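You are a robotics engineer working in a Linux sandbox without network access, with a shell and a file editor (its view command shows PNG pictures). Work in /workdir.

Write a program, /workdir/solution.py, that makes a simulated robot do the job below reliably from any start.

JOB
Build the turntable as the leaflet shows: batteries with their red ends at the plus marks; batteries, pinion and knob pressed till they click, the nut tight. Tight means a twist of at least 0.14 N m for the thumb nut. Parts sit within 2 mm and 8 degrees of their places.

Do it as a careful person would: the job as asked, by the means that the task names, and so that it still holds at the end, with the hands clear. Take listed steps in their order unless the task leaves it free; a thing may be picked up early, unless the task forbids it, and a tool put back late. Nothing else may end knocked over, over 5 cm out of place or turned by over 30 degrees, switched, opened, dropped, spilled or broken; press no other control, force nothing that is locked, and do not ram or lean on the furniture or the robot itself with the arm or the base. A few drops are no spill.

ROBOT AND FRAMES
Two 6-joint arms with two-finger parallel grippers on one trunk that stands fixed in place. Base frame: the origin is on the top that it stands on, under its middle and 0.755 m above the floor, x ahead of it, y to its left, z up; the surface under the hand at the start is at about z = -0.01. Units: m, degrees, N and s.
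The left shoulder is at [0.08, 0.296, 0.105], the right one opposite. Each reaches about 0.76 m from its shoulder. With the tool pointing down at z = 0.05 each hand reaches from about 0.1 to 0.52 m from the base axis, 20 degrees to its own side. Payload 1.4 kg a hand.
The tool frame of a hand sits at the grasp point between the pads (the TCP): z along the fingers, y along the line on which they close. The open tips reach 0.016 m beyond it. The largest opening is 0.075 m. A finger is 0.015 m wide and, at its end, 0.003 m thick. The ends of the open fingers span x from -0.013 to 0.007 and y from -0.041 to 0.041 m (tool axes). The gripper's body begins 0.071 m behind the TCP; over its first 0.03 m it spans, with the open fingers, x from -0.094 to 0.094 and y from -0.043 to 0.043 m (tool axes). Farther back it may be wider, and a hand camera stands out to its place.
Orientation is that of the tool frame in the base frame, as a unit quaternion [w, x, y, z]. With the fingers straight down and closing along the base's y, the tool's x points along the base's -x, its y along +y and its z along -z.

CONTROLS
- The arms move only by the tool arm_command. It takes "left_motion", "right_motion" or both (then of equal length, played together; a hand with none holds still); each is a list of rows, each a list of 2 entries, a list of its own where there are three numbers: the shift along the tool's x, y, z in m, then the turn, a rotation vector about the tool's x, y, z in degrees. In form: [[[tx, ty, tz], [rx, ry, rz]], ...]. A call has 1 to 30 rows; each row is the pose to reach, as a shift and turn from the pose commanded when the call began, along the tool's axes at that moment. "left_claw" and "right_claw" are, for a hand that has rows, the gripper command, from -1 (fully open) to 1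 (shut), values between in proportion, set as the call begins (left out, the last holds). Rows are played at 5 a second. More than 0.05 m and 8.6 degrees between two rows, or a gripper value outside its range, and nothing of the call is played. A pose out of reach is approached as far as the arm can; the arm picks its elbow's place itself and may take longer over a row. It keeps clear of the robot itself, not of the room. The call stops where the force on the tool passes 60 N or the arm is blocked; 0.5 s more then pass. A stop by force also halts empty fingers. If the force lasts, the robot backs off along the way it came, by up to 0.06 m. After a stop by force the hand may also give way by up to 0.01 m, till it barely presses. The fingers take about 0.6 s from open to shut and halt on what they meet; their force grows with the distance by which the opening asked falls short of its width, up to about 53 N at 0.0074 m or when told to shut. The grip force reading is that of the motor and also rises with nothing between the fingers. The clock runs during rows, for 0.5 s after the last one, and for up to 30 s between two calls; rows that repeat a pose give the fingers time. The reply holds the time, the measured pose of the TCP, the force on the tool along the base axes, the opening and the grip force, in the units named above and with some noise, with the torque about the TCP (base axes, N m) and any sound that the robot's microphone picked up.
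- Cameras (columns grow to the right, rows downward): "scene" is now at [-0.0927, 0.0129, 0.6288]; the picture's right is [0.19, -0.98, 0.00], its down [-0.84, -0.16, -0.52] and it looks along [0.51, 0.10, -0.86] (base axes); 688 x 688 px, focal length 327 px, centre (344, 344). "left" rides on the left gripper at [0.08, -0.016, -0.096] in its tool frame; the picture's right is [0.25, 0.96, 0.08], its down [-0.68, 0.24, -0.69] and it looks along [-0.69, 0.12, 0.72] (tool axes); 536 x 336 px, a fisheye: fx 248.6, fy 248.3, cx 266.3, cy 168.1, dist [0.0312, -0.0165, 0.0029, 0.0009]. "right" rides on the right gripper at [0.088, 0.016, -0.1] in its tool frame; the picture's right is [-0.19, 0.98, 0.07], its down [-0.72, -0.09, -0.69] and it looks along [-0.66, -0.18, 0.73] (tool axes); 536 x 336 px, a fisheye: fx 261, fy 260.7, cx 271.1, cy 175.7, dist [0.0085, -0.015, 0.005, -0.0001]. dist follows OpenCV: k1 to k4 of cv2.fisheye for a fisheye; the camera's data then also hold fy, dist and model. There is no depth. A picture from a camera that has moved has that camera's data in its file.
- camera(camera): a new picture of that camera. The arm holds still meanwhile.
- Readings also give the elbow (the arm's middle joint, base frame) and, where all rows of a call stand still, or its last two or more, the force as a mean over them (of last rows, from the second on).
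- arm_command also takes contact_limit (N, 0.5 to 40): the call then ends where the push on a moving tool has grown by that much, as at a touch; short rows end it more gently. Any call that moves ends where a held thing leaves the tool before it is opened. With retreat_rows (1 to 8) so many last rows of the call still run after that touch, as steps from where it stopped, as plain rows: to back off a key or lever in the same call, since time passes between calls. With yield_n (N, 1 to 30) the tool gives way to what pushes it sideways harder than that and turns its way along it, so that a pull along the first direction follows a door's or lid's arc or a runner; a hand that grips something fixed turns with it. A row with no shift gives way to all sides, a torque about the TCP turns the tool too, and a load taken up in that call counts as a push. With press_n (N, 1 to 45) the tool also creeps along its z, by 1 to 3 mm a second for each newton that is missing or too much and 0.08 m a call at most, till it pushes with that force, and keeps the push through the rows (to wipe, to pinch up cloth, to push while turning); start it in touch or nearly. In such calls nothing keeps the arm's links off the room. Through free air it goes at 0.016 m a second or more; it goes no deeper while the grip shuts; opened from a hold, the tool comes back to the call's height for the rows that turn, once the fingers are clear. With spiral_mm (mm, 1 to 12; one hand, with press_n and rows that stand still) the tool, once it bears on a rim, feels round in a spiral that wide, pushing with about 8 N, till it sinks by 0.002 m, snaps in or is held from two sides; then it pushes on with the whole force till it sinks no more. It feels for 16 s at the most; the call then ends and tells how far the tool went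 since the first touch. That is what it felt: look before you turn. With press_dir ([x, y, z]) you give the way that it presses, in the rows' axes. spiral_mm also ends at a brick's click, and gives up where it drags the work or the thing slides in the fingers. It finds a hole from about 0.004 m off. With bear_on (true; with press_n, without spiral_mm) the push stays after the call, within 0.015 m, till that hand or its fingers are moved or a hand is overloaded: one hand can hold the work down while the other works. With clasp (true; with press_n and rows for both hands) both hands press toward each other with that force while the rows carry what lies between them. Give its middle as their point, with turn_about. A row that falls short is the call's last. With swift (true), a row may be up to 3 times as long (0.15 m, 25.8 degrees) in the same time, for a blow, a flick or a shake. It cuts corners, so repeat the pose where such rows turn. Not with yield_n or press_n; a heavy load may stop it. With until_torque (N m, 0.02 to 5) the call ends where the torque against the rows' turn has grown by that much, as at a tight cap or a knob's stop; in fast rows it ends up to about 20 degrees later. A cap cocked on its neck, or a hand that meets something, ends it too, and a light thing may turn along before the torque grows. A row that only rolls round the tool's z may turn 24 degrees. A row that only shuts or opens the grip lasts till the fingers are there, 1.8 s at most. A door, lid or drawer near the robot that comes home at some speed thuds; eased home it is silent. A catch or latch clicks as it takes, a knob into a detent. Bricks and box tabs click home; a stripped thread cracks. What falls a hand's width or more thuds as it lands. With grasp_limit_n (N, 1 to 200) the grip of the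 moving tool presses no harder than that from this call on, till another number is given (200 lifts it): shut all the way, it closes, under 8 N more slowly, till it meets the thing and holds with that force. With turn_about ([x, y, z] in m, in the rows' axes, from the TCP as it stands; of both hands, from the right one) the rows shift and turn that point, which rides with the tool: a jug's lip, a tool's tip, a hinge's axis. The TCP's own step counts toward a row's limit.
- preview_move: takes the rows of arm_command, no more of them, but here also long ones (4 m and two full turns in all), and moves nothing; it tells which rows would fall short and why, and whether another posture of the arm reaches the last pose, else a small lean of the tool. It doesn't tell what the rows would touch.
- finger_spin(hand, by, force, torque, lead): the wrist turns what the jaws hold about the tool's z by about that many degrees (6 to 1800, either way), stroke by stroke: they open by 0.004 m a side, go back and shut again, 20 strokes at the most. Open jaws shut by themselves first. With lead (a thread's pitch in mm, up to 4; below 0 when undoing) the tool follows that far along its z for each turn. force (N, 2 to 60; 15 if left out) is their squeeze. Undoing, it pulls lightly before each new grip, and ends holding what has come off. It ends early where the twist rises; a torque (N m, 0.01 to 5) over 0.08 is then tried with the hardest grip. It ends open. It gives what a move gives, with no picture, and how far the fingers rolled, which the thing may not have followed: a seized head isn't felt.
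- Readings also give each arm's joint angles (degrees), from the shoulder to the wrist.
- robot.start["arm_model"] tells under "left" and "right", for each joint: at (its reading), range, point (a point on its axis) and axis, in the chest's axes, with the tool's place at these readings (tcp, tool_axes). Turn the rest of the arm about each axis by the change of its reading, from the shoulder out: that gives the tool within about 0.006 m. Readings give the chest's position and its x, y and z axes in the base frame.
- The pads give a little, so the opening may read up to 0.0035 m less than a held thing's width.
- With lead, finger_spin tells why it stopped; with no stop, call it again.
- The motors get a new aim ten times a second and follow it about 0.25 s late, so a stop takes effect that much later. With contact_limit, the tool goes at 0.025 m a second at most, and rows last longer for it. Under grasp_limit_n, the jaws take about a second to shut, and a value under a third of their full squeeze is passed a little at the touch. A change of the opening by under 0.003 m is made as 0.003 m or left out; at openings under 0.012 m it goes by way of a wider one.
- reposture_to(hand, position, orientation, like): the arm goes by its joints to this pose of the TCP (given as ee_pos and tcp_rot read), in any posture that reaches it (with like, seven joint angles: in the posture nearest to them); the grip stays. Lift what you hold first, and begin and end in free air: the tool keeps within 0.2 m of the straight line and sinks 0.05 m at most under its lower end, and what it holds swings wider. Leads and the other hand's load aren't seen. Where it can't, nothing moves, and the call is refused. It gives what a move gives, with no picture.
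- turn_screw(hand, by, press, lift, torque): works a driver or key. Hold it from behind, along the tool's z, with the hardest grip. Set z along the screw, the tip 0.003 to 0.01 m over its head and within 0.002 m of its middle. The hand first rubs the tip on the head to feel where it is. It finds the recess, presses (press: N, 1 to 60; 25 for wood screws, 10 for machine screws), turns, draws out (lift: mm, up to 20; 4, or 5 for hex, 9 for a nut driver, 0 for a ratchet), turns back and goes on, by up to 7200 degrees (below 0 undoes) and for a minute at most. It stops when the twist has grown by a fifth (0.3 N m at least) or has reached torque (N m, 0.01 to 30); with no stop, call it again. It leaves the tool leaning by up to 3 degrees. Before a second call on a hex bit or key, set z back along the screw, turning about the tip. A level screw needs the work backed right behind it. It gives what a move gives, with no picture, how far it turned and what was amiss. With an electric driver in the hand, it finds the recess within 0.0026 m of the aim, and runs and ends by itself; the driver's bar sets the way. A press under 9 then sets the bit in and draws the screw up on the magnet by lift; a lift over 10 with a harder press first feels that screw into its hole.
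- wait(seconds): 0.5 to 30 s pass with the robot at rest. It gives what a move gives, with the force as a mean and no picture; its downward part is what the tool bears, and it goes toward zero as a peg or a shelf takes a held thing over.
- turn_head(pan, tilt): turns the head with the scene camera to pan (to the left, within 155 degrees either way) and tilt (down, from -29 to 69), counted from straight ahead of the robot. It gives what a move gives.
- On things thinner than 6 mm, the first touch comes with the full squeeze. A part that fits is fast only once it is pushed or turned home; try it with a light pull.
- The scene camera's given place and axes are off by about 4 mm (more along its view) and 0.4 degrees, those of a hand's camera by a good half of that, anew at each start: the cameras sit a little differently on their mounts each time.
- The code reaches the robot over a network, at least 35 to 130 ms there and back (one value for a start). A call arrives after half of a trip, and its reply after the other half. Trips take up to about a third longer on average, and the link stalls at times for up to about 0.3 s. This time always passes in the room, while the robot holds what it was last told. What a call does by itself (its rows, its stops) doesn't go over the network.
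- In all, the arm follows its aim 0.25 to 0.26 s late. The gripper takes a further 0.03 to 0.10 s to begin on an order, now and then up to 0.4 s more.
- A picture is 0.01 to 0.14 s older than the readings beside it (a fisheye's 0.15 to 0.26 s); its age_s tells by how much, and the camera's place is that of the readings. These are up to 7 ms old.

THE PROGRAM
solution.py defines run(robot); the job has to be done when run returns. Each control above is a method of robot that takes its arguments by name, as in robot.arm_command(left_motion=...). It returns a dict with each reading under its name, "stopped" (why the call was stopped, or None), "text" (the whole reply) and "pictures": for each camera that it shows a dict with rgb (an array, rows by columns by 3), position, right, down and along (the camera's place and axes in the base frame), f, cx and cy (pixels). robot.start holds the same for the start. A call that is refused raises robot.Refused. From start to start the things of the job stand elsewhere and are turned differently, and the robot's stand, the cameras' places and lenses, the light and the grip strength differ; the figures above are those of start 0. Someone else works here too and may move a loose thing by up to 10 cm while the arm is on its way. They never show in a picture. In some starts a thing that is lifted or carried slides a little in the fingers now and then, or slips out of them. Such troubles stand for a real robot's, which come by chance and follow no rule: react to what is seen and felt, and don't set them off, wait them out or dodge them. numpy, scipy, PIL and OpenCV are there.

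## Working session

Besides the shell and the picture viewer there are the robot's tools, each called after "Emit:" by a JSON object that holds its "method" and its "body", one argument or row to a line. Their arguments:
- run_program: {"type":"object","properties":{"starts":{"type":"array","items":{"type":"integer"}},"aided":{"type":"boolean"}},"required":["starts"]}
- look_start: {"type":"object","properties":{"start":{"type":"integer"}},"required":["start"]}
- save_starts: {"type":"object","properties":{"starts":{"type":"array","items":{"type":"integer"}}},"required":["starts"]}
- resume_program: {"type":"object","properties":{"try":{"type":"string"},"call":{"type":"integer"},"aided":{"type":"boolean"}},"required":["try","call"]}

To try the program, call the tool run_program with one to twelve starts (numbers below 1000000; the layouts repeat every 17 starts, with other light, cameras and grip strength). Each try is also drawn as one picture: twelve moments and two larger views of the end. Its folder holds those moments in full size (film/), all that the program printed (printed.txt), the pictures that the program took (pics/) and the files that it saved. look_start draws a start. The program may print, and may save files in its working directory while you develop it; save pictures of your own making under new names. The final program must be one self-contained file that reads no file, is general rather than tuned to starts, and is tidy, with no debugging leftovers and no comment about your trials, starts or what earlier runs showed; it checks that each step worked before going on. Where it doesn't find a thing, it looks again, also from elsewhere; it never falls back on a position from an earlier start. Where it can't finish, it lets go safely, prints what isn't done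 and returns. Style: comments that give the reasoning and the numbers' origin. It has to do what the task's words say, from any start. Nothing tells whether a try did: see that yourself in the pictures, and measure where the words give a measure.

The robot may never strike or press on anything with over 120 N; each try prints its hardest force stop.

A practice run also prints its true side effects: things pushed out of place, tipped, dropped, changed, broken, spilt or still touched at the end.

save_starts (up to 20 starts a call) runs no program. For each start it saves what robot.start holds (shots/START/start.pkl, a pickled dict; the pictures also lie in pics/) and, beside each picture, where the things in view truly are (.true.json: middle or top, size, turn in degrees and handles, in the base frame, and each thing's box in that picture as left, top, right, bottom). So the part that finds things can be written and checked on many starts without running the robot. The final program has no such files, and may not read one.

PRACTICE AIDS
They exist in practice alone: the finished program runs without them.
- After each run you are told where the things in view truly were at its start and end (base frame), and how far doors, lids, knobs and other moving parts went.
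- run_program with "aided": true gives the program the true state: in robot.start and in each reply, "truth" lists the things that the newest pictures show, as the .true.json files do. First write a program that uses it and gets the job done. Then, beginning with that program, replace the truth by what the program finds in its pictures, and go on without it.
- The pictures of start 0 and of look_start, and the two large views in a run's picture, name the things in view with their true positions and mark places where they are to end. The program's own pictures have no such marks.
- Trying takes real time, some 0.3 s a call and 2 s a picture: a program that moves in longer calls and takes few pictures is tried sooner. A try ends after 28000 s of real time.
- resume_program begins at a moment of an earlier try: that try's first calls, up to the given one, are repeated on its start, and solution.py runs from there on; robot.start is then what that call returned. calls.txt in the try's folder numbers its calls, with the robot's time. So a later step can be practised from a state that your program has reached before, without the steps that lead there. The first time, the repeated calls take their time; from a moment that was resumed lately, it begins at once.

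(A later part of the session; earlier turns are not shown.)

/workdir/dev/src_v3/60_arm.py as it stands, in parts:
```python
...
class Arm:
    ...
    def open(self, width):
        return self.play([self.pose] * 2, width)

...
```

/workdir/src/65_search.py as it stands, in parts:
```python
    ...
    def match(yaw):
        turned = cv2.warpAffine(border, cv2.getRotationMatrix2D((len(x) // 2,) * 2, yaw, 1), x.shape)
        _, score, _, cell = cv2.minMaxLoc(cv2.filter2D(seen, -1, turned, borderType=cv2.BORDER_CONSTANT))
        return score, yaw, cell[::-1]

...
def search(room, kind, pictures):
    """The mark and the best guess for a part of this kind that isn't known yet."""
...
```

Emit:
{"method": "run_program", "body": {
  "starts": [15,1,3,5],
  "aided": true
}}

```text
start 15: the program ran to its end; ended at 378 s after 210 calls; force stops 0; side effects: none; picture: runs/035_start15/film.png
truly, at the start (base frame, m): motor middle [0.298, 0.035, 0.01], turned 68.0 degrees; blue gear middle [0.072, 0.583, 0.001], turned -70.0 degrees; yellow gear middle [0.236, 0.394, 0.01], turned 74.0 degrees; red gear middle [0.243, 0.458, 0.012], turned 129.0 degrees; ball post middle [0.182, 0.376, 0.026], turned 33.0 degrees; ball post middle [0.16, 0.412, 0.026], turned 126.0 degrees; ball post middle [0.149, 0.451, 0.026], turned 88.0 degrees; ball post middle [0.221, 0.578, 0.026], turned 123.0 degrees; platter middle [0.421, -0.283, 0.014], turned 73.0 degrees; pinion middle [0.188, -0.034, 0.0], turned -94.0 degrees; battery middle [0.459, 0.073, 0.01], turned -25.0 degrees; battery middle [0.162, 0.053, 0.001], turned -78.0 degrees; battery middle [0.378, 0.009, 0.001], turned -6.0 degrees; thumb nut middle [0.22, -0.346, 0.011], turned -86.0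 degrees; speed knob middle [0.251, 0.029, 0.002], turned 50.0 degrees; turntable leaflet middle [0.384, 0.547, 0.136], turned -86.0 degrees
truly, at the end (base frame, m): motor middle [0.298, 0.035, 0.01], turned 68.0 degrees; blue gear middle [0.072, 0.583, 0.001], turned -70.0 degrees; yellow gear middle [0.236, 0.394, 0.01], turned 74.0 degrees; red gear middle [0.243, 0.458, 0.012], turned 129.0 degrees; ball post middle [0.182, 0.376, 0.026], turned 33.0 degrees; ball post middle [0.16, 0.412, 0.026], turned 126.0 degrees; ball post middle [0.149, 0.451, 0.026], turned 88.0 degrees; ball post middle [0.221, 0.578, 0.026], turned 123.0 degrees; platter middle [0.421, -0.283, 0.014], turned 73.0 degrees; pinion middle [0.188, -0.034, 0.0], turned -94.0 degrees; battery middle [0.459, 0.073, 0.01], turned -25.0 degrees; battery middle [0.255, 0.218, 0.021], turned -87.0 degrees; battery middle [0.229, 0.217, 0.021], turned -87.0 degrees; thumb nut middle [0.22, -0.346, 0.011], turned -86.0 degrees; speed knob middle [0.251, 0.029, 0.002], turned 50.0 degrees; turntable housing middle [0.282, 0.22, 0.046], turned -86.0 degrees
Trying again, as no hand gets at the battery.
Trying again, as no hand gets at the battery.
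Trying again, as no hand gets at the battery.
Trying again, as no hand gets at the battery.
Trying again, as no hand gets at the battery.
ended Halt('troubles')

start 1: the program ran to its end; ended at 1181 s after 985 calls; force stops 0; side effects: spin plate is still touched; picture: runs/035_start1/film.png
truly, at the start (base frame, m): motor middle [0.222, -0.169, 0.017], turned -23.0 degrees; blue gear middle [0.302, 0.289, 0.008], turned 42.0 degrees; yellow gear middle [0.295, 0.52, 0.008], turned 59.0 degrees; red gear middle [0.312, 0.416, 0.01], turned 83.0 degrees; ball post middle [0.241, 0.299, 0.024], turned -21.0 degrees; ball post middle [0.234, 0.343, 0.024], turned 42.0 degrees; ball post middle [0.211, 0.423, 0.024], turned -79.0 degrees; ball post middle [0.16, 0.507, 0.015], turned 77.0 degrees; platter middle [0.431, -0.347, 0.012], turned 42.0 degrees; pinion middle [0.35, -0.031, -0.002], turned 134.0 degrees; battery middle [0.303, -0.424, 0.008], turned 150.0 degrees; battery middle [0.207, -0.356, 0.008], turned -78.0 degrees; battery middle [0.377, -0.17, 0.008], turned -55.0 degrees; thumb nut middle [0.284, -0.314, 0.009], turned 37.0 degrees; speed knob middle [0.247, -0.445, 0.009], turned -131.0 degrees; turntable housing middle [0.33, 0.136, 0.044], turned -90.0 degrees
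truly, at the end (base frame, m): motor middle [0.363, 0.187, 0.023], turned -89.0 degrees; blue gear middle [0.376, 0.164, 0.037], turned -46.0 degrees; yellow gear middle [0.366, 0.136, 0.044], turned -19.0 degrees; red gear middle [0.33, 0.137, 0.054], turned -30.0 degrees; ball post middle [0.396, 0.198, 0.03], turned -64.0 degrees; ball post middle [0.396, 0.074, 0.03], turned -6.0 degrees; ball post middle [0.263, 0.075, 0.03], turned -160.0 degrees; ball post middle [0.264, 0.199, 0.03], turned -10.0 degrees; platter middle [0.33, 0.136, 0.124], turned 177.0 degrees; battery middle [0.252, 0.137, 0.018], turned -90.0 degrees; battery middle [0.278, 0.137, 0.018], turned -91.0 degrees; battery middle [0.304, 0.137, 0.019], turned -91.0 degrees; thumb nut middle [0.284, -0.314, 0.009], turned 37.0 degrees; speed knob middle [0.247, -0.445, 0.009], turned -131.0 degrees; turntable housing middle [0.33, 0.137, 0.044], turned -91.0 degrees; blue backdrop board middle [0.38, 0.093, 0.002], turned -90.0 degrees
Trying again, as the red gear isn't where it was.
Trying again, as the red gear isn't where it was.
Trying again, as the housing isn't where it was.
Trying again, as the housing isn't where it was.
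Trying again, as the housing isn't where it was.
ended Halt('troubles')

start 3: the program ran to its end; ended at 1265 s after 1126 calls; force stops 0; side effects: spin case is still touched; spin motor is still touched; picture: runs/035_start3/film.png
truly, at the start (base frame, m): motor middle [0.158, -0.159, 0.006], turned 79.0 degrees; blue gear middle [0.303, 0.336, 0.006], turned -69.0 degrees; yellow gear middle [0.29, 0.549, 0.006], turned -67.0 degrees; red gear middle [0.298, 0.402, 0.008], turned 101.0 degrees; ball post middle [0.243, 0.348, 0.022], turned 74.0 degrees; ball post middle [0.22, 0.294, 0.022], turned -37.0 degrees; ball post middle [0.242, 0.428, 0.022], turned 138.0 degrees; ball post middle [0.198, 0.448, 0.022], turned -27.0 degrees; platter middle [0.43, -0.371, 0.01], turned -149.0 degrees; pinion middle [0.196, -0.208, 0.005], turned 2.0 degrees; battery middle [0.188, -0.03, -0.003], turned 109.0 degrees; battery middle [0.378, -0.096, -0.003], turned 170.0 degrees; battery middle [0.372, -0.033, -0.003], turned -7.0 degrees; thumb nut middle [0.241, -0.414, 0.007], turned -168.0 degrees; speed knob middle [0.426, -0.205, 0.007], turned -69.0 degrees; turntable housing middle [0.313, 0.152, 0.042], turned -91.0 degrees
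truly, at the end (base frame, m): motor middle [0.346, 0.202, 0.033], turned 96.0 degrees; blue gear middle [0.303, 0.336, 0.006], turned -69.0 degrees; yellow gear middle [0.29, 0.549, 0.006], turned -67.0 degrees; red gear middle [0.298, 0.402, 0.008], turned 101.0 degrees; ball post middle [0.243, 0.348, 0.022], turned 74.0 degrees; ball post middle [0.22, 0.294, 0.022], turned -37.0 degrees; ball post middle [0.242, 0.428, 0.022], turned 138.0 degrees; ball post middle [0.198, 0.448, 0.022], turned -27.0 degrees; platter middle [0.43, -0.372, 0.01], turned -149.0 degrees; pinion middle [0.196, -0.208, 0.005], turned 2.0 degrees; battery middle [0.261, 0.153, 0.017], turned -92.0 degrees; battery middle [0.235, 0.154, 0.017], turned -91.0 degrees; battery middle [0.287, 0.153, 0.017], turned -92.0 degrees; thumb nut middle [0.241, -0.414, 0.007], turned -168.0 degrees; speed knob middle [0.426, -0.205, 0.007], turned -69.0 degrees; turntable housing middle [0.313, 0.152, 0.042], turned -91.0 degrees
Trying again, as the motor doesn't find its seat.
Trying again, as the motor doesn't find its seat.
Trying again, as the motor doesn't find its seat.
Trying again, as the motor doesn't find its seat.
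Trying again, as the motor doesn't find its seat.
ended Halt('troubles')

start 5: the program ran to its end; ended at 1658 s after 1023 calls; force stops 0; side effects: spin plate is still touched; picture: runs/035_start5/film.png
truly, at the start (base frame, m): motor middle [0.234, -0.182, 0.019], turned 41.0 degrees; blue gear middle [0.269, 0.332, 0.01], turned 159.0 degrees; yellow gear middle [0.271, 0.554, 0.01], turned -147.0 degrees; red gear middle [0.296, 0.383, 0.011], turned -20.0 degrees; ball post middle [0.206, 0.323, 0.025], turned 130.0 degrees; ball post middle [0.226, 0.352, 0.025], turned -165.0 degrees; ball post middle [0.259, 0.44, 0.025], turned 140.0 degrees; ball post middle [0.328, 0.48, 0.025], turned 90.0 degrees; platter middle [0.41, -0.394, 0.014], turned 140.0 degrees; pinion middle [0.252, -0.007, 0.0], turned -14.0 degrees; battery middle [0.368, -0.1, 0.001], turned 60.0 degrees; battery middle [0.328, -0.006, 0.001], turned -29.0 degrees; battery middle [0.395, -0.037, 0.001], turned 131.0 degrees; thumb nut middle [0.178, -0.287, 0.01], turned -8.0 degrees; speed knob middle [0.161, -0.367, 0.011], turned 166.0 degrees; turntable housing middle [0.307, 0.143, 0.045], turned -94.0 degrees
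truly, at the end (base frame, m): blue gear middle [0.356, 0.167, 0.039], turned 130.0 degrees; yellow gear middle [0.344, 0.141, 0.045], turned 138.0 degrees; red gear middle [0.308, 0.143, 0.056], turned -123.0 degrees; ball post middle [0.378, 0.201, 0.031], turned 22.0 degrees; ball post middle [0.37, 0.078, 0.031], turned 107.0 degrees; ball post middle [0.238, 0.085, 0.031], turned 62.0 degrees; ball post middle [0.245, 0.209, 0.031], turned -3.0 degrees; platter middle [0.31, 0.141, 0.122], turned 118.0 degrees; battery middle [0.282, 0.145, 0.02], turned -94.0 degrees; thumb nut middle [0.178, -0.287, 0.01], turned -8.0 degrees; speed knob middle [0.161, -0.367, 0.011], turned 166.0 degrees; turntable housing middle [0.308, 0.143, 0.045], turned -93.0 degrees; blue backdrop board middle [0.354, 0.097, 0.003], turned -94.0 degrees; turntable leaflet middle [0.45, 0.454, 0.135], turned -94.0 degrees
Trying again, as the housing isn't where it was.
Trying again, as the housing isn't where it was.
Trying again, as the housing isn't where it was.
Trying again, as the housing isn't where it was.
Trying again, as the housing isn't where it was.
ended Halt('troubles')
```

```bash
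cd /workdir; cat > dev/sm.py <<'E'
# compact summary of a run's log: one line a leg
import sys,re,glob
def nums(s): return [float(x) for x in re.findall(r'-?\d+\.?\d*(?:e-?\d+)?',s)]
for d in sum([sorted(glob.glob('/workdir/runs/'+a+('' if 'start' in a else '_*'))) for a in sys.argv[1:]],[]):
    print('==',d.split('/')[-1]);o=[];pecks=0;sup=[];hs=[];last=None
    def flush():
        global o,pecks,sup,hs
        if o: print(*o,*([f'load{min(sup):.2f}'] if sup else []),*([f'hous{min(hs):.2f}'] if hs else []))
        o=[];pecks=0;sup=[];hs=[]
    for l in open(d+'/log.txt'):
        l=l.rstrip()
        if l.startswith('CHECKPOINT'): flush();m=re.match(r'CHECKPOINT (.*) (\d+) t (\S+) cpu (\d+)',l);o=[m[1],'#'+m[2]];last=l
        elif l.startswith('FIND') and not re.search(r'[a-z] 0 0\.[6-9]',l): o.append(' '.join(l.split('[')[0].split()[1:])+';')
        elif l.startswith('loose'): o.append('m'+l.split()[-1][1:])
        elif l.startswith('release'): o.append('rel'+l.split()[1])
        elif l.startswith('PECK ['): pecks+=1
        elif l.startswith(('LOWER','TROUBLE','NUT','SEAT')):
            if pecks: o.append(f'P{pecks}');pecks=0
            if l[0]=='L': o.append(f'low{nums(l)[2]:.1f}')
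            elif l[0]=='S': n=nums(l);o.append(f'SEAT{n[2]:.1f}/{n[-2]}')
            elif l[0]=='N': o.append('n')
            else: o.append(l[:90])
        elif l.startswith('load'): sup.append(nums(l)[-2])
        elif l.startswith('housing'): hs.append(nums(l)[-2])
        elif l.startswith('down'): o.append(f'down{nums(l)[2]:.1f}')
        elif l.startswith(('TIGHT','BUILT','Traceback','NOTE')): o.append(l[:120])
        elif 'heard' in l: o.append('<'+l.split('heard:')[1].strip()[:30]+' F'+str(nums(l.split(' F ')[1])[2])+'>')
        elif 'out of reach,' in l: o.append('OOR'+l.split()[0])
        elif 'leant' in l: o.append('LEANT'+l.split()[0])
    flush();print(last)
E
python dev/sm.py 035
```

```text
== 035_start1
motor 0 0.51; motor 1 0.6;
battery #141 m.88 m.52 rel0.1 down-0.8 m.88 load0.53
battery #168 m.84 m.72 rel3.2 P1 low5.3 <snap F13.7> SEAT1.1/0.9 load0.63 hous0.79
battery #203 m.88 m.9 rel0.1 down-0.9 m.87 load0.68
battery #229 m.77 m.7 rel1.7 P2 low6.0 <snap F8.7> SEAT1.0/0.93 load0.60 hous0.77
battery #268 m.84 m.79 rel0.6 down2.8 m.61 load0.74
battery #293 m.9 m.9 rel1.9 P1 low5.7 <snap F14.2> SEAT0.7/0.53 load0.57 hous0.76
motor #332 m.77 m.57 rel0.8 P1 low-0.7 SEAT-0.5/0.96 load0.73 hous0.68
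pinion #365 m.52 m.37 rel0.0 P2 low0.4 <snap F23.1> SEAT-0.3/0.61 load0.22 hous0.76
blue gear #405 m.54 m.61 rel0.0 P1 low1.5 SEAT1.7/0.68 load0.62 hous0.71
yellow gear #436 m.64 m.7 rel0.0 P2 low0.2 SEAT-0.3/0.71 load0.63 hous0.71
red gear #476 m.7 m.63 TROUBLE the red gear isn't where it was
red gear #499 m.66 m.62 TROUBLE the red gear isn't where it was
red gear #522 m.68 m.64 rel0.0 P1 low29.1 low21.5 low1.4 SEAT-1.1/0.7 load0.49 hous0.73
ball post #571 m.78 m.71 rel0.2 P1 low-0.7 SEAT0.0/0.85 load0.38 hous0.68
ball post #608 m.72 m.79 rel0.0 P1 low0.3 SEAT0.9/0.78 load0.43 hous0.61
ball post #642 m.85 m.76 rel0.0 P1 low-0.6 SEAT0.2/0.91 load0.64 hous0.64
ball post #680 m.83 m.8 rel0.0 P1 low-0.1 SEAT-0.6/0.88 load0.46 hous0.68
platter #718 m.84 m.82 rel0.0 down8.4 m.77 load0.70
platter #742 m.79 m.78 rel0.0 TROUBLE the housing isn't where it was rel0.0 down10.9 m.34 load0.77 hous0.00
platter #864 m.83 m.82 rel0.0 TROUBLE the housing isn't where it was rel0.0 down12.0 m.44 load0.76 hous0.00
platter #972 m.81 m.79 rel0.0 TROUBLE the housing isn't where it was Traceback (most recent call last): Traceback (most recent call last): load0.74 hous0.00
CHECKPOINT platter 972 t 1160.8 cpu 227 22:53:16
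== 035_start15
battery #134 m.87 m.9 rel3.2 P1 low5.1 <snap F8.3> SEAT1.5/0.84 load0.78 hous0.79
battery #171 m.92 m.43 rel0.8 P1 low3.0 <snap F5.4> SEAT0.8/0.95 load0.76 hous0.78
battery #208 TROUBLE no hand gets at the battery
battery #209 TROUBLE no hand gets at the battery
battery #210 TROUBLE no hand gets at the battery
battery #210 TROUBLE no hand gets at the battery
battery #210 TROUBLE no hand gets at the battery Traceback (most recent call last): Traceback (most recent call last):
CHECKPOINT battery 210 t 378.4 cpu 103 22:26:34
== 035_start3
yellow gear 0 0.55; yellow gear 1 0.55; pinion 0 0.55; pinion 1 0.5;
battery #143 m.95 m.9 rel3.2 P1 low4.2 <snap F8.3> SEAT0.7/0.88 load0.74 hous0.80
battery #178 m.81 m.82 rel0.2 down3.3 m.78 load0.68
battery #202 m.89 m.79 rel2.8 P1 low5.6 <snap F9.3> SEAT1.3/0.94 load0.66 hous0.80
battery #237 m.8 m.84 rel0.0 down2.4 m.76 load0.66
battery #263 m.94 m.95 rel1.7 P1 low4.8 <snap F9.5> SEAT0.7/0.71 load0.57 hous0.77
motor #299 m.69 m.61 rel0.0 down0.6 m.53 load0.60
motor #339 m.83 m.39 rel2.8 P20 TROUBLE the motor doesn't find its seat rel0.0 down1.0 m.49 load0.44 hous0.73
motor #515 m.77 m.49 rel2.8 P20 TROUBLE the motor doesn't find its seat rel0.0 down1.5 m.45 load0.41 hous0.72
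motor #693 m.79 m.49 rel1.9 P20 TROUBLE the motor doesn't find its seat rel0.0 down4.5 m.35 load0.52 hous0.72
motor #867 m.89 m.49 rel3.3 P20 TROUBLE the motor doesn't find its seat rel0.0 down4.0 m.49 load0.55 hous0.73
motor #1043 m.79 m.47 rel2.1 P20 TROUBLE the motor doesn't find its seat Traceback (most recent call last): Traceback (most recent call last): load0.52 hous0.72
CHECKPOINT motor 1043 t 1155.2 cpu 198 23:00:10
== 035_start5
yellow gear 0 0.53; yellow gear 1 0.63;
battery #137 m.9 m.9 rel3.3 P1 low5.7 <snap F4.9> SEAT1.3/0.92 load0.65 hous0.78
battery #171 m.85 m.49 rel0.5 P1 low3.4 <snap F3.7> SEAT1.2/0.91 load0.73 hous0.80
battery #208 m.75 m.52 rel0.1 down2.6 m.82 load0.57
battery #232 m.91 m.83 rel1.0 P1 low5.1 <snap F11.6> SEAT0.5/0.53 load0.59 hous0.78
motor #269 m.57 m.44 rel0.0 down1.8 m.37 load0.44
motor #303 m.69 m.44 rel1.5 P2 low3.2 low3.3 low3.4 SEAT0.6/0.92 load0.64 hous0.74
pinion #349 m.75 m.55 rel0.0 P1 low-0.3 <snap F25.7> SEAT0.2/0.7 load0.44 hous0.73
blue gear #387 m.85 m.75 rel0.0 P1 low1.6 SEAT1.6/0.83 load0.58 hous0.74
yellow gear #417 m.49 m.63 rel0.0 P1 low-0.7 SEAT-0.5/0.79 load0.69 hous0.75
red gear #450 m.61 m.61 rel0.0 P1 low29.2 low29.2 low-1.0 SEAT-1.8/0.78 load0.58 hous0.75
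ball post #494 m.87 m.7 rel0.1 P1 low0.6 SEAT0.5/0.77 load0.47 hous0.69
ball post #528 m.76 m.69 rel0.0 P1 low1.3 SEAT0.8/0.72 load0.60 hous0.69
ball post #561 m.83 m.67 rel0.0 P1 low-0.6 SEAT0.1/0.86 load0.35 hous0.71
ball post #594 m.81 m.83 rel0.0 P1 low0.8 SEAT-0.4/0.84 load0.57 hous0.70
platter #630 m.69 m.67 rel0.4 down10.2 m.65 load0.64
platter #654 m.78 m.66 rel0.0 TROUBLE the housing isn't where it was rel0.0 down12.3 m.49 load0.73 hous0.00
platter #756 m.8 m.62 rel0.0 TROUBLE the housing isn't where it was rel0.0 down12.0 m.46 load0.71 hous0.00
platter #804 m.8 m.77 rel0.0 TROUBLE the housing isn't where it was rel0.0 down12.0 m.42 load0.67 hous0.00
platter #906 m.77 m.77 rel0.0 TROUBLE the housing isn't where it was rel0.0 down11.6 m.49 load0.66 hous0.00
platter #1009 m.81 m.77 rel0.0 TROUBLE the housing isn't where it was Traceback (most recent call last): Traceback (most recent call last): load0.67 hous0.00
CHECKPOINT platter 1009 t 1630.4 cpu 432 23:04:09
```

```bash
cd /workdir; cat > dev/lg <<'E'
#!/bin/bash
# lg run from to [width]
awk -v a=$2 -v b=$3 '/^  #[0-9]+ /{n=substr($1,2)+0} n>=a&&n<=b' /workdir/runs/$1/log.txt | grep -v "camera\|^way 1\|^search" | sed 's/  */ /g;s/\[ /[/g' | cut -c1-${4:-170}
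E
chmod +x dev/lg; cat > dev/ov.py <<'E'
# ov.py run from to [pattern] ... : montage of overlays
import sys,glob,cv2,numpy as np
a=sys.argv[1:];size=int(a.pop(0));ims=[]
while a:
    r,lo,hi=a[:3];a=a[3:];seen=set()
    for f in sorted(glob.glob(f'/workdir/runs/{r}/o*.jpg')):
        n=int(f.split('/o')[-1][:4])
        if int(lo)<=n<=int(hi): ims.append(cv2.resize(cv2.imread(f),(size,size),interpolation=cv2.INTER_AREA))
c=1300//size
while len(ims)%c: ims.append(0*ims[0])
cv2.imwrite('/tmp/a.png',np.vstack([np.hstack(ims[k:k+c]) for k in range(0,len(ims),c)]))
E
dev/lg 035_start3 345 375; python dev/ov.py 430 035_start3 339 368
```

```text
 #345 t606.7 l 3 [1.3 -3.5 27.9] -> [142.1 -55.6 33.2] F [0.6, -3.3, 1.9] w 38.4 0.1 
 #346 t607.8 l 2 [-0.6 -0.2 14.9] -> [140.6 -55.6 17.6] F [0.0, -2.9, 0.9] w 38.4 0.1 
 #347 t608.8 l 2 [-0.5 1.5 -0.7] -> [141.8 -56.1 16.8] F [0.3, -1.0, 0.3] w 38.4 0.0 
 #348 t609.9 l 2 [0.1 0.3 -1.5] -> [141.9 -55.9 16.9] F [-0.9, 0.1, -0.3] w 38.4 0.1 
at grasp [0.21 -0.39 2.32 -0.02 -0.02 0.04]
TRUTH motor [0.14, -0.052, 0.006] 53.0 0 belief-true [2. -3.2 0.9] foot in housing 
 #350 t611.8 l 5 [0. 0. 0.] {'claw': 1.0} -> [141.8 -55.8 17. ] F [0.5, 0.6, 0.1] w 22.7 54.2 
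 #351 t613.3 l 4 [1.3 0.2 -50.1] -> [142.3 -55. 62.7] F [0.6, -1.4, -0.7] w 22.7 53.9 
slid? 0.68 79 [-1.8 -0.22 3.44 0.01 -0.87 -0. ]
load motor [-0.49 0.55 24.87] [0. 0. -1.] [0.13 0.55 0.09 -0.01 0.21 0. ] 0.57 72
release 2.8 [-20.96 19.85 103.32 57.26 -0.66 -16.54]
 #353 t617.2 l 14 [229.6 235.3 -51. ] -> [347.8 202. 121. ] F [1.0, -0.3, -0.2] w 22.7 54.3 
slid? 0.72 69 [-1.12 -0.12 2.02 -0.02 0.05 0. ]
load motor [-0.46 0.71 24.83] [0. 0. -1.] [0.09 0.71 0.13 -0.03 0.23 0. ] 0.72 65
housing [-0.23 2.31 -0.92 0.35 -0.4 0.16] 0.85 811
 #355 t619.2 l 5 [0.3 0.5 65.2] -> [346.6 202.2 58.8] F [0.9, 0.7, -0.1] w 22.7 54.3 
 #356 t620.3 l 2 [0.5 0.4 2.6] -> [345.5 202.7 55.3] F [-1.3, 0.6, -0.3] w 22.7 53.9 
 #357 t622.9 l 10 [-1.1 0.6 12.2] -> [347.9 202.6 44.1] F [-0.2, -0.7, 0.4] w 22.7 54.2 
housing [-0.4 -0.04 0.02 0.02 0.08 -0.1 ] 0.78 923
slid? 0.63 73 [-1.54 0.03 2.7 -0.02 0.21 0. ]
load motor [-0.43 0.47 24.84] [0. 0. -1.] [0.06 0.47 0.12 -0.03 0.21 0. ] 0.44 68
PECK hover [1.62 -0.16 5.12]
 #359 t626.0 l 10 [1.2 -0.9 7.2] -> [346.3 203. 37. ] F [-0.3, -0.4, 0.4] w 22.7 53.8 
 #360 t627.0 l 2 [-0.1 -0. 2.5] -> [346.4 202.7 36.6] F [0.2, 0.1, 2.5] w 22.7 53.7 
housing [0.23 -0.23 -0.04 -0.08 -0.03 -0.05] 0.76 933
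slid? 0.66 58 [-1.29 -0.06 1.86 0.03 -0.62 -0. ]
load motor [-1.19 0.75 24.82] [0.01 -0. -1. ] [0.82 0.75 0.13 0. -0.1 0. ] 0.55 58
PECK [0. 0.] [0.8 0.11 -2.2 ] 2.1 [0.2 0.1 2.5]
TRUTH motor [0.344, 0.204, 0.032] 97.0 1 belief-true [4.1 -0.4 -4.6] foot in housing [29.64 52.79 17. ]
 #362 t630.1 l 10 [-0.5 -0.2 -2.1] -> [346.5 202.5 37.1] F [0.4, 0.8, 1.0] w 22.7 54.2 
 #363 t631.1 l 2 [-0.1 -0. 2.5] -> [346.6 202.4 37. ] F [0.4, 0.2, 2.3] w 22.7 54.0 
housing [-0.23 -0.07 -0.01 -0.01 -0.02 -0.05] 0.75 927
slid? 0.65 72 [0.6 0.06 -0.27 0.01 -1.26 -0. ]
load motor [0.32 0.67 22.81] [0.01 -0. -1. ] [-0.06 0.21 0.01 0.02 -0.12 -0. ] 0.64 69
PECK [0. 0.] [-0.18 0.65 0.26] 2.4 [0.4 0.2 2.3]
TRUTH motor [0.344, 0.204, 0.033] 98.0 1 belief-true [2.9 0. -3.1] foot in housing [29.59 52.81 17. ]
 #365 t634.2 l 10 [-0.3 -0.5 -2.4] -> [346.6 201.4 37. ] F [1.8, -0.8, 0.6] w 22.7 53.0 
 #366 t635.3 l 2 [-0. -0. 2.5] -> [346.5 201.2 35.5] F [-0.4, 0.1, 1.9] w 22.7 54.3 
 #367 t636.3 l 2 [-0. -0. 2.5] -> [346.6 201.3 35.4] F [2.1, -1.9, 3.5] w 22.7 54.1 
housing [0.08 -0.16 0.01 0.02 0.05 0.04] 0.73 932
slid? 0.62 58 [0.14 -0.02 -0.02 -0.02 -0.4 0. ]
load motor [0.2 0.72 23.05] [0.01 -0. -1. ] [-0.07 0.01 0.02 0.03 -0.04 0. ] 0.64 56
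PECK [0. -0.25] [-0.38 -0.46 -1.34] 3.4 [2.1 -1.9 3.5]
TRUTH motor [0.344, 0.203, 0.031] 98.0 1 belief-true [2.7 -0.2 -2.7] foot in housing [29.66 51.79 16. ]
 #369 t639.4 l 10 [-0.8 0.5 -3.4] -> [348.2 201.1 39.1] F [0.5, -0.5, 3.6] w 22.7 53.4 
 #370 t640.5 l 2 [-0. -0. 2.5] -> [348.2 201.1 38.9] F [0.7, -0.5, 6.2] w 22.7 53.8 
housing [0.21 0.44 -0.31 0.03 -0.03 -0.03] 0.73 916
slid? 0.61 75 [-0.49 -0.11 0.37 -0.03 0.63 0. ]
load motor [1.32 0.47 21.69] [0.01 -0. -1. ] [-0.14 -0.04 0.02 -0.02 0.11 0. ] 0.62 76
PECK [0.25 -0.25] [0.44 -0.38 3.48] 2.3 [0.7 -0.5 6.2]
TRUTH motor [0.346, 0.203, 0.035] 98.0 1 belief-true [1.8 0.3 -2.2] foot in housing [31.63 51.86 20. ]
 #372 t643.6 l 10 [1. -0.2 -2.3] -> [346.2 202. 36.7] F [-0.9, 1.0, 1.2] w 22.7 53.5 
 #373 t644.7 l 2 [-0. -0. 2.5] -> [346.2 202.1 35.6] F [0.5, -1.1, 4.5] w 22.7 54.0 
 #374 t645.7 l 2 [-0. -0. 2.5] -> [346.3 202.1 35.4] F [-0.4, 0.3, 4.5] w 22.7 54.0 
housing [-0.14 -0.27 0.09 -0.04 0.01 0.05] 0.73 930
slid? 0.7 54 [0.05 -0.06 0.26 -0.01 -0.89 0. ]
load motor [-0.33 0.79 23.65] [0.01 -0. -1. ] [0.19 0.02 0.05 0.02 -0.1 -0. ] 0.67 55
PECK [0.25 -0.25] [-0.34 -0.29 -1.81] 3.7 [-0.4 0.3 4.5]
TRUTH motor [0.343, 0.203, 0.032] 98.0 1 belief-true [3.9 0.2 -4.4] foot in housing [28.68 51.75 16. ]
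```

View /tmp/a.png

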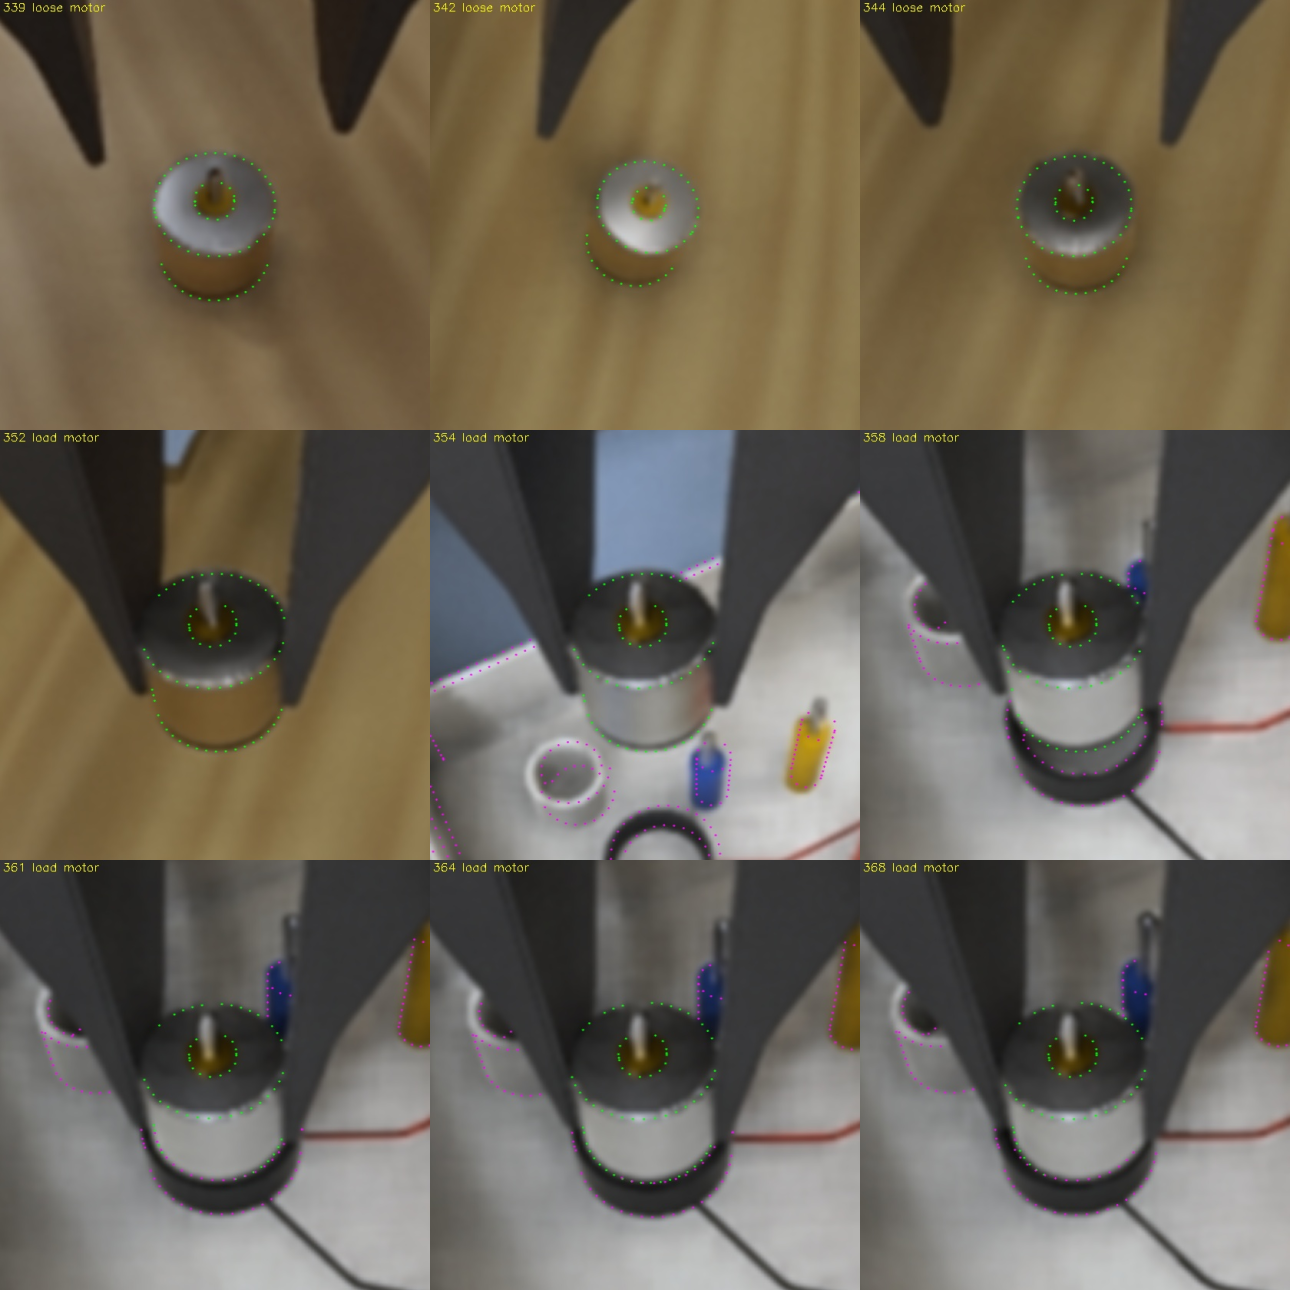

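```bash
cd /workdir; dev/lg 035_start1 477 488 | grep -v "^ #4[78][0-9] t.*l [0-9]* \[.*\] ->"; dev/lg 035_start1 727 742;  python dev/ov.py 325 035_start1 477 482 035_start1 523 536 035_start1 718 758
```

```text
 #477 t734.0 l 21 [228.4 194.9 5.3] {'claw': 0.25} -> [267.4 419.1 88.5] F [-0.5, -1.0, -0.2] w 27.7 0.1 
loose red gear [-1.77 3.04 -0.36] [0.43 0. -0.63] 0.82 147 mark 0.7
loose red gear [0.29 -1.32 -0.53] [-0.16 0.08 0.34] 0.76 154 mark 0.63
at grasp [-0.13 -1.67 1.99 0.2 -0.02 -0.12]
TRUTH red gear [0.312, 0.416, 0.01] 83.0 0 belief-true [-1.2 2.2 -1. ] foot in housing 
 #487 t742.6 l 5 [0. 0. 0.] {'claw': 1.0} -> [315.2 414.8 24.4] F [0.1, -1.6, 0.1] w 22.1 55.9 
 #488 t743.8 l 2 [0. 0. 0.] {'claw': 0.25} -> [316.2 415.6 24.3] F [0.7, 1.7, 0.8] w 28.1 0.0 
TROUBLE the red gear isn't where it was
 #727 t1027.5 r 2 [-0.3 0.6 15.4] -> [433.6 -347.5 26. ] F [1.3, 0.6, 1.0] w 45.9 0.0 
 #728 t1028.5 r 2 [0.9 -1.1 2.5] -> [432.5 -346.7 23.8] F [0.1, 0.5, -0.4] w 45.9 0.1 
at grasp [-0.05 -0.47 -0.03 -0.26 0.09 -0.08]
TRUTH platter [0.431, -0.347, 0.012] 42.0 0 belief-true [-0.9 -0.3 -2. ] foot in housing 
 #730 t1030.4 r 5 [0. 0. 0.] {'claw': 1.0} -> [432.6 -346.5 23.8] F [0.9, 0.5, 1.4] w 31.2 55.4 
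 #731 t1031.8 r 4 [0. -0.7 -50.1] -> [429.9 -345.3 66. ] F [-1.8, 0.4, -2.9] w 31.2 55.4 
load platter [-0.4 -0.13 24.07] [0. 0.01 -1. ] [-0.05 0.14 -0.07 0.3 -0.01 0.02] 0.8 342
release 0.0 [43.33 21.18 104.78 54.3 0.31 -1.21]
 #733 t1037.7 r 22 [255.7 -147.5 4.1] -> [282. -91.5 70.8] F [-0.7, -0.4, -1.6] w 31.2 56.3 
slid? 0.7 346 [0. -0.01 0. 0.01 -0.01 0.02]
load platter [-0.32 -0. 23.94] [0. 0.01 -1. ] [0.02 0. 0.07 0.32 0. 0. ] 0.7 346
 #735 t1039.1 r 3 [1.9 2.1 29. ] -> [279.7 -91.5 42.4] F [1.5, 0.8, -1.1] w 31.2 56.1 
 #736 t1040.1 r 2 [-0.1 -0. 15.6] -> [278.3 -92.2 26.9] F [0.4, 0.9, -0.8] w 31.2 56.4 
 #737 t1041.1 r 2 [-0.1 -0. 2.5] -> [279. -91.7 25.2] F [0.7, 1.3, 0.5] w 31.2 55.8 
 #738 t1042.1 r 2 [-0.1 -0. 2.5] -> [279.1 -91.5 25. ] F [1.1, 0.7, 1.2] w 31.2 55.5 
 #739 t1043.0 r 2 [0.1 0. -3.1] -> [279.1 -91.8 25.2] F [-0.3, 1.1, -0.2] w 31.2 55.8 
down [-0.49 -0.1 8.36]
 #740 t1044.4 r 3 [0. 0. 0.] {'claw': -0.23} -> [278.3 -92. 24.8] F [0.1, 0.0, 0.8] w 46.2 0.0 
 #741 t1045.8 r 4 [1.4 0.2 -45.1] -> [278.4 -92.5 66. ] F [0.6, 0.2, -0.7] w 46.2 0.1 
loose platter [-0.19 -0.6 5.01] [1.55 -1.79 0.26] 0.82 290 mark 0.77
TRUTH platter [0.28, -0.089, 0.008] 170.0 3 belief-true [-0.7 -1.2 -0.2] foot in housing 
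CHECKPOINT platter 742 t 1045.8 cpu 205 22:50:03
plan platter [279.33 -90.24 7.82] 2.0 [[279.0, -91.0, -3.0], (0, 0.0, 13.0), [329.0, 136.0, 54.0]]
```

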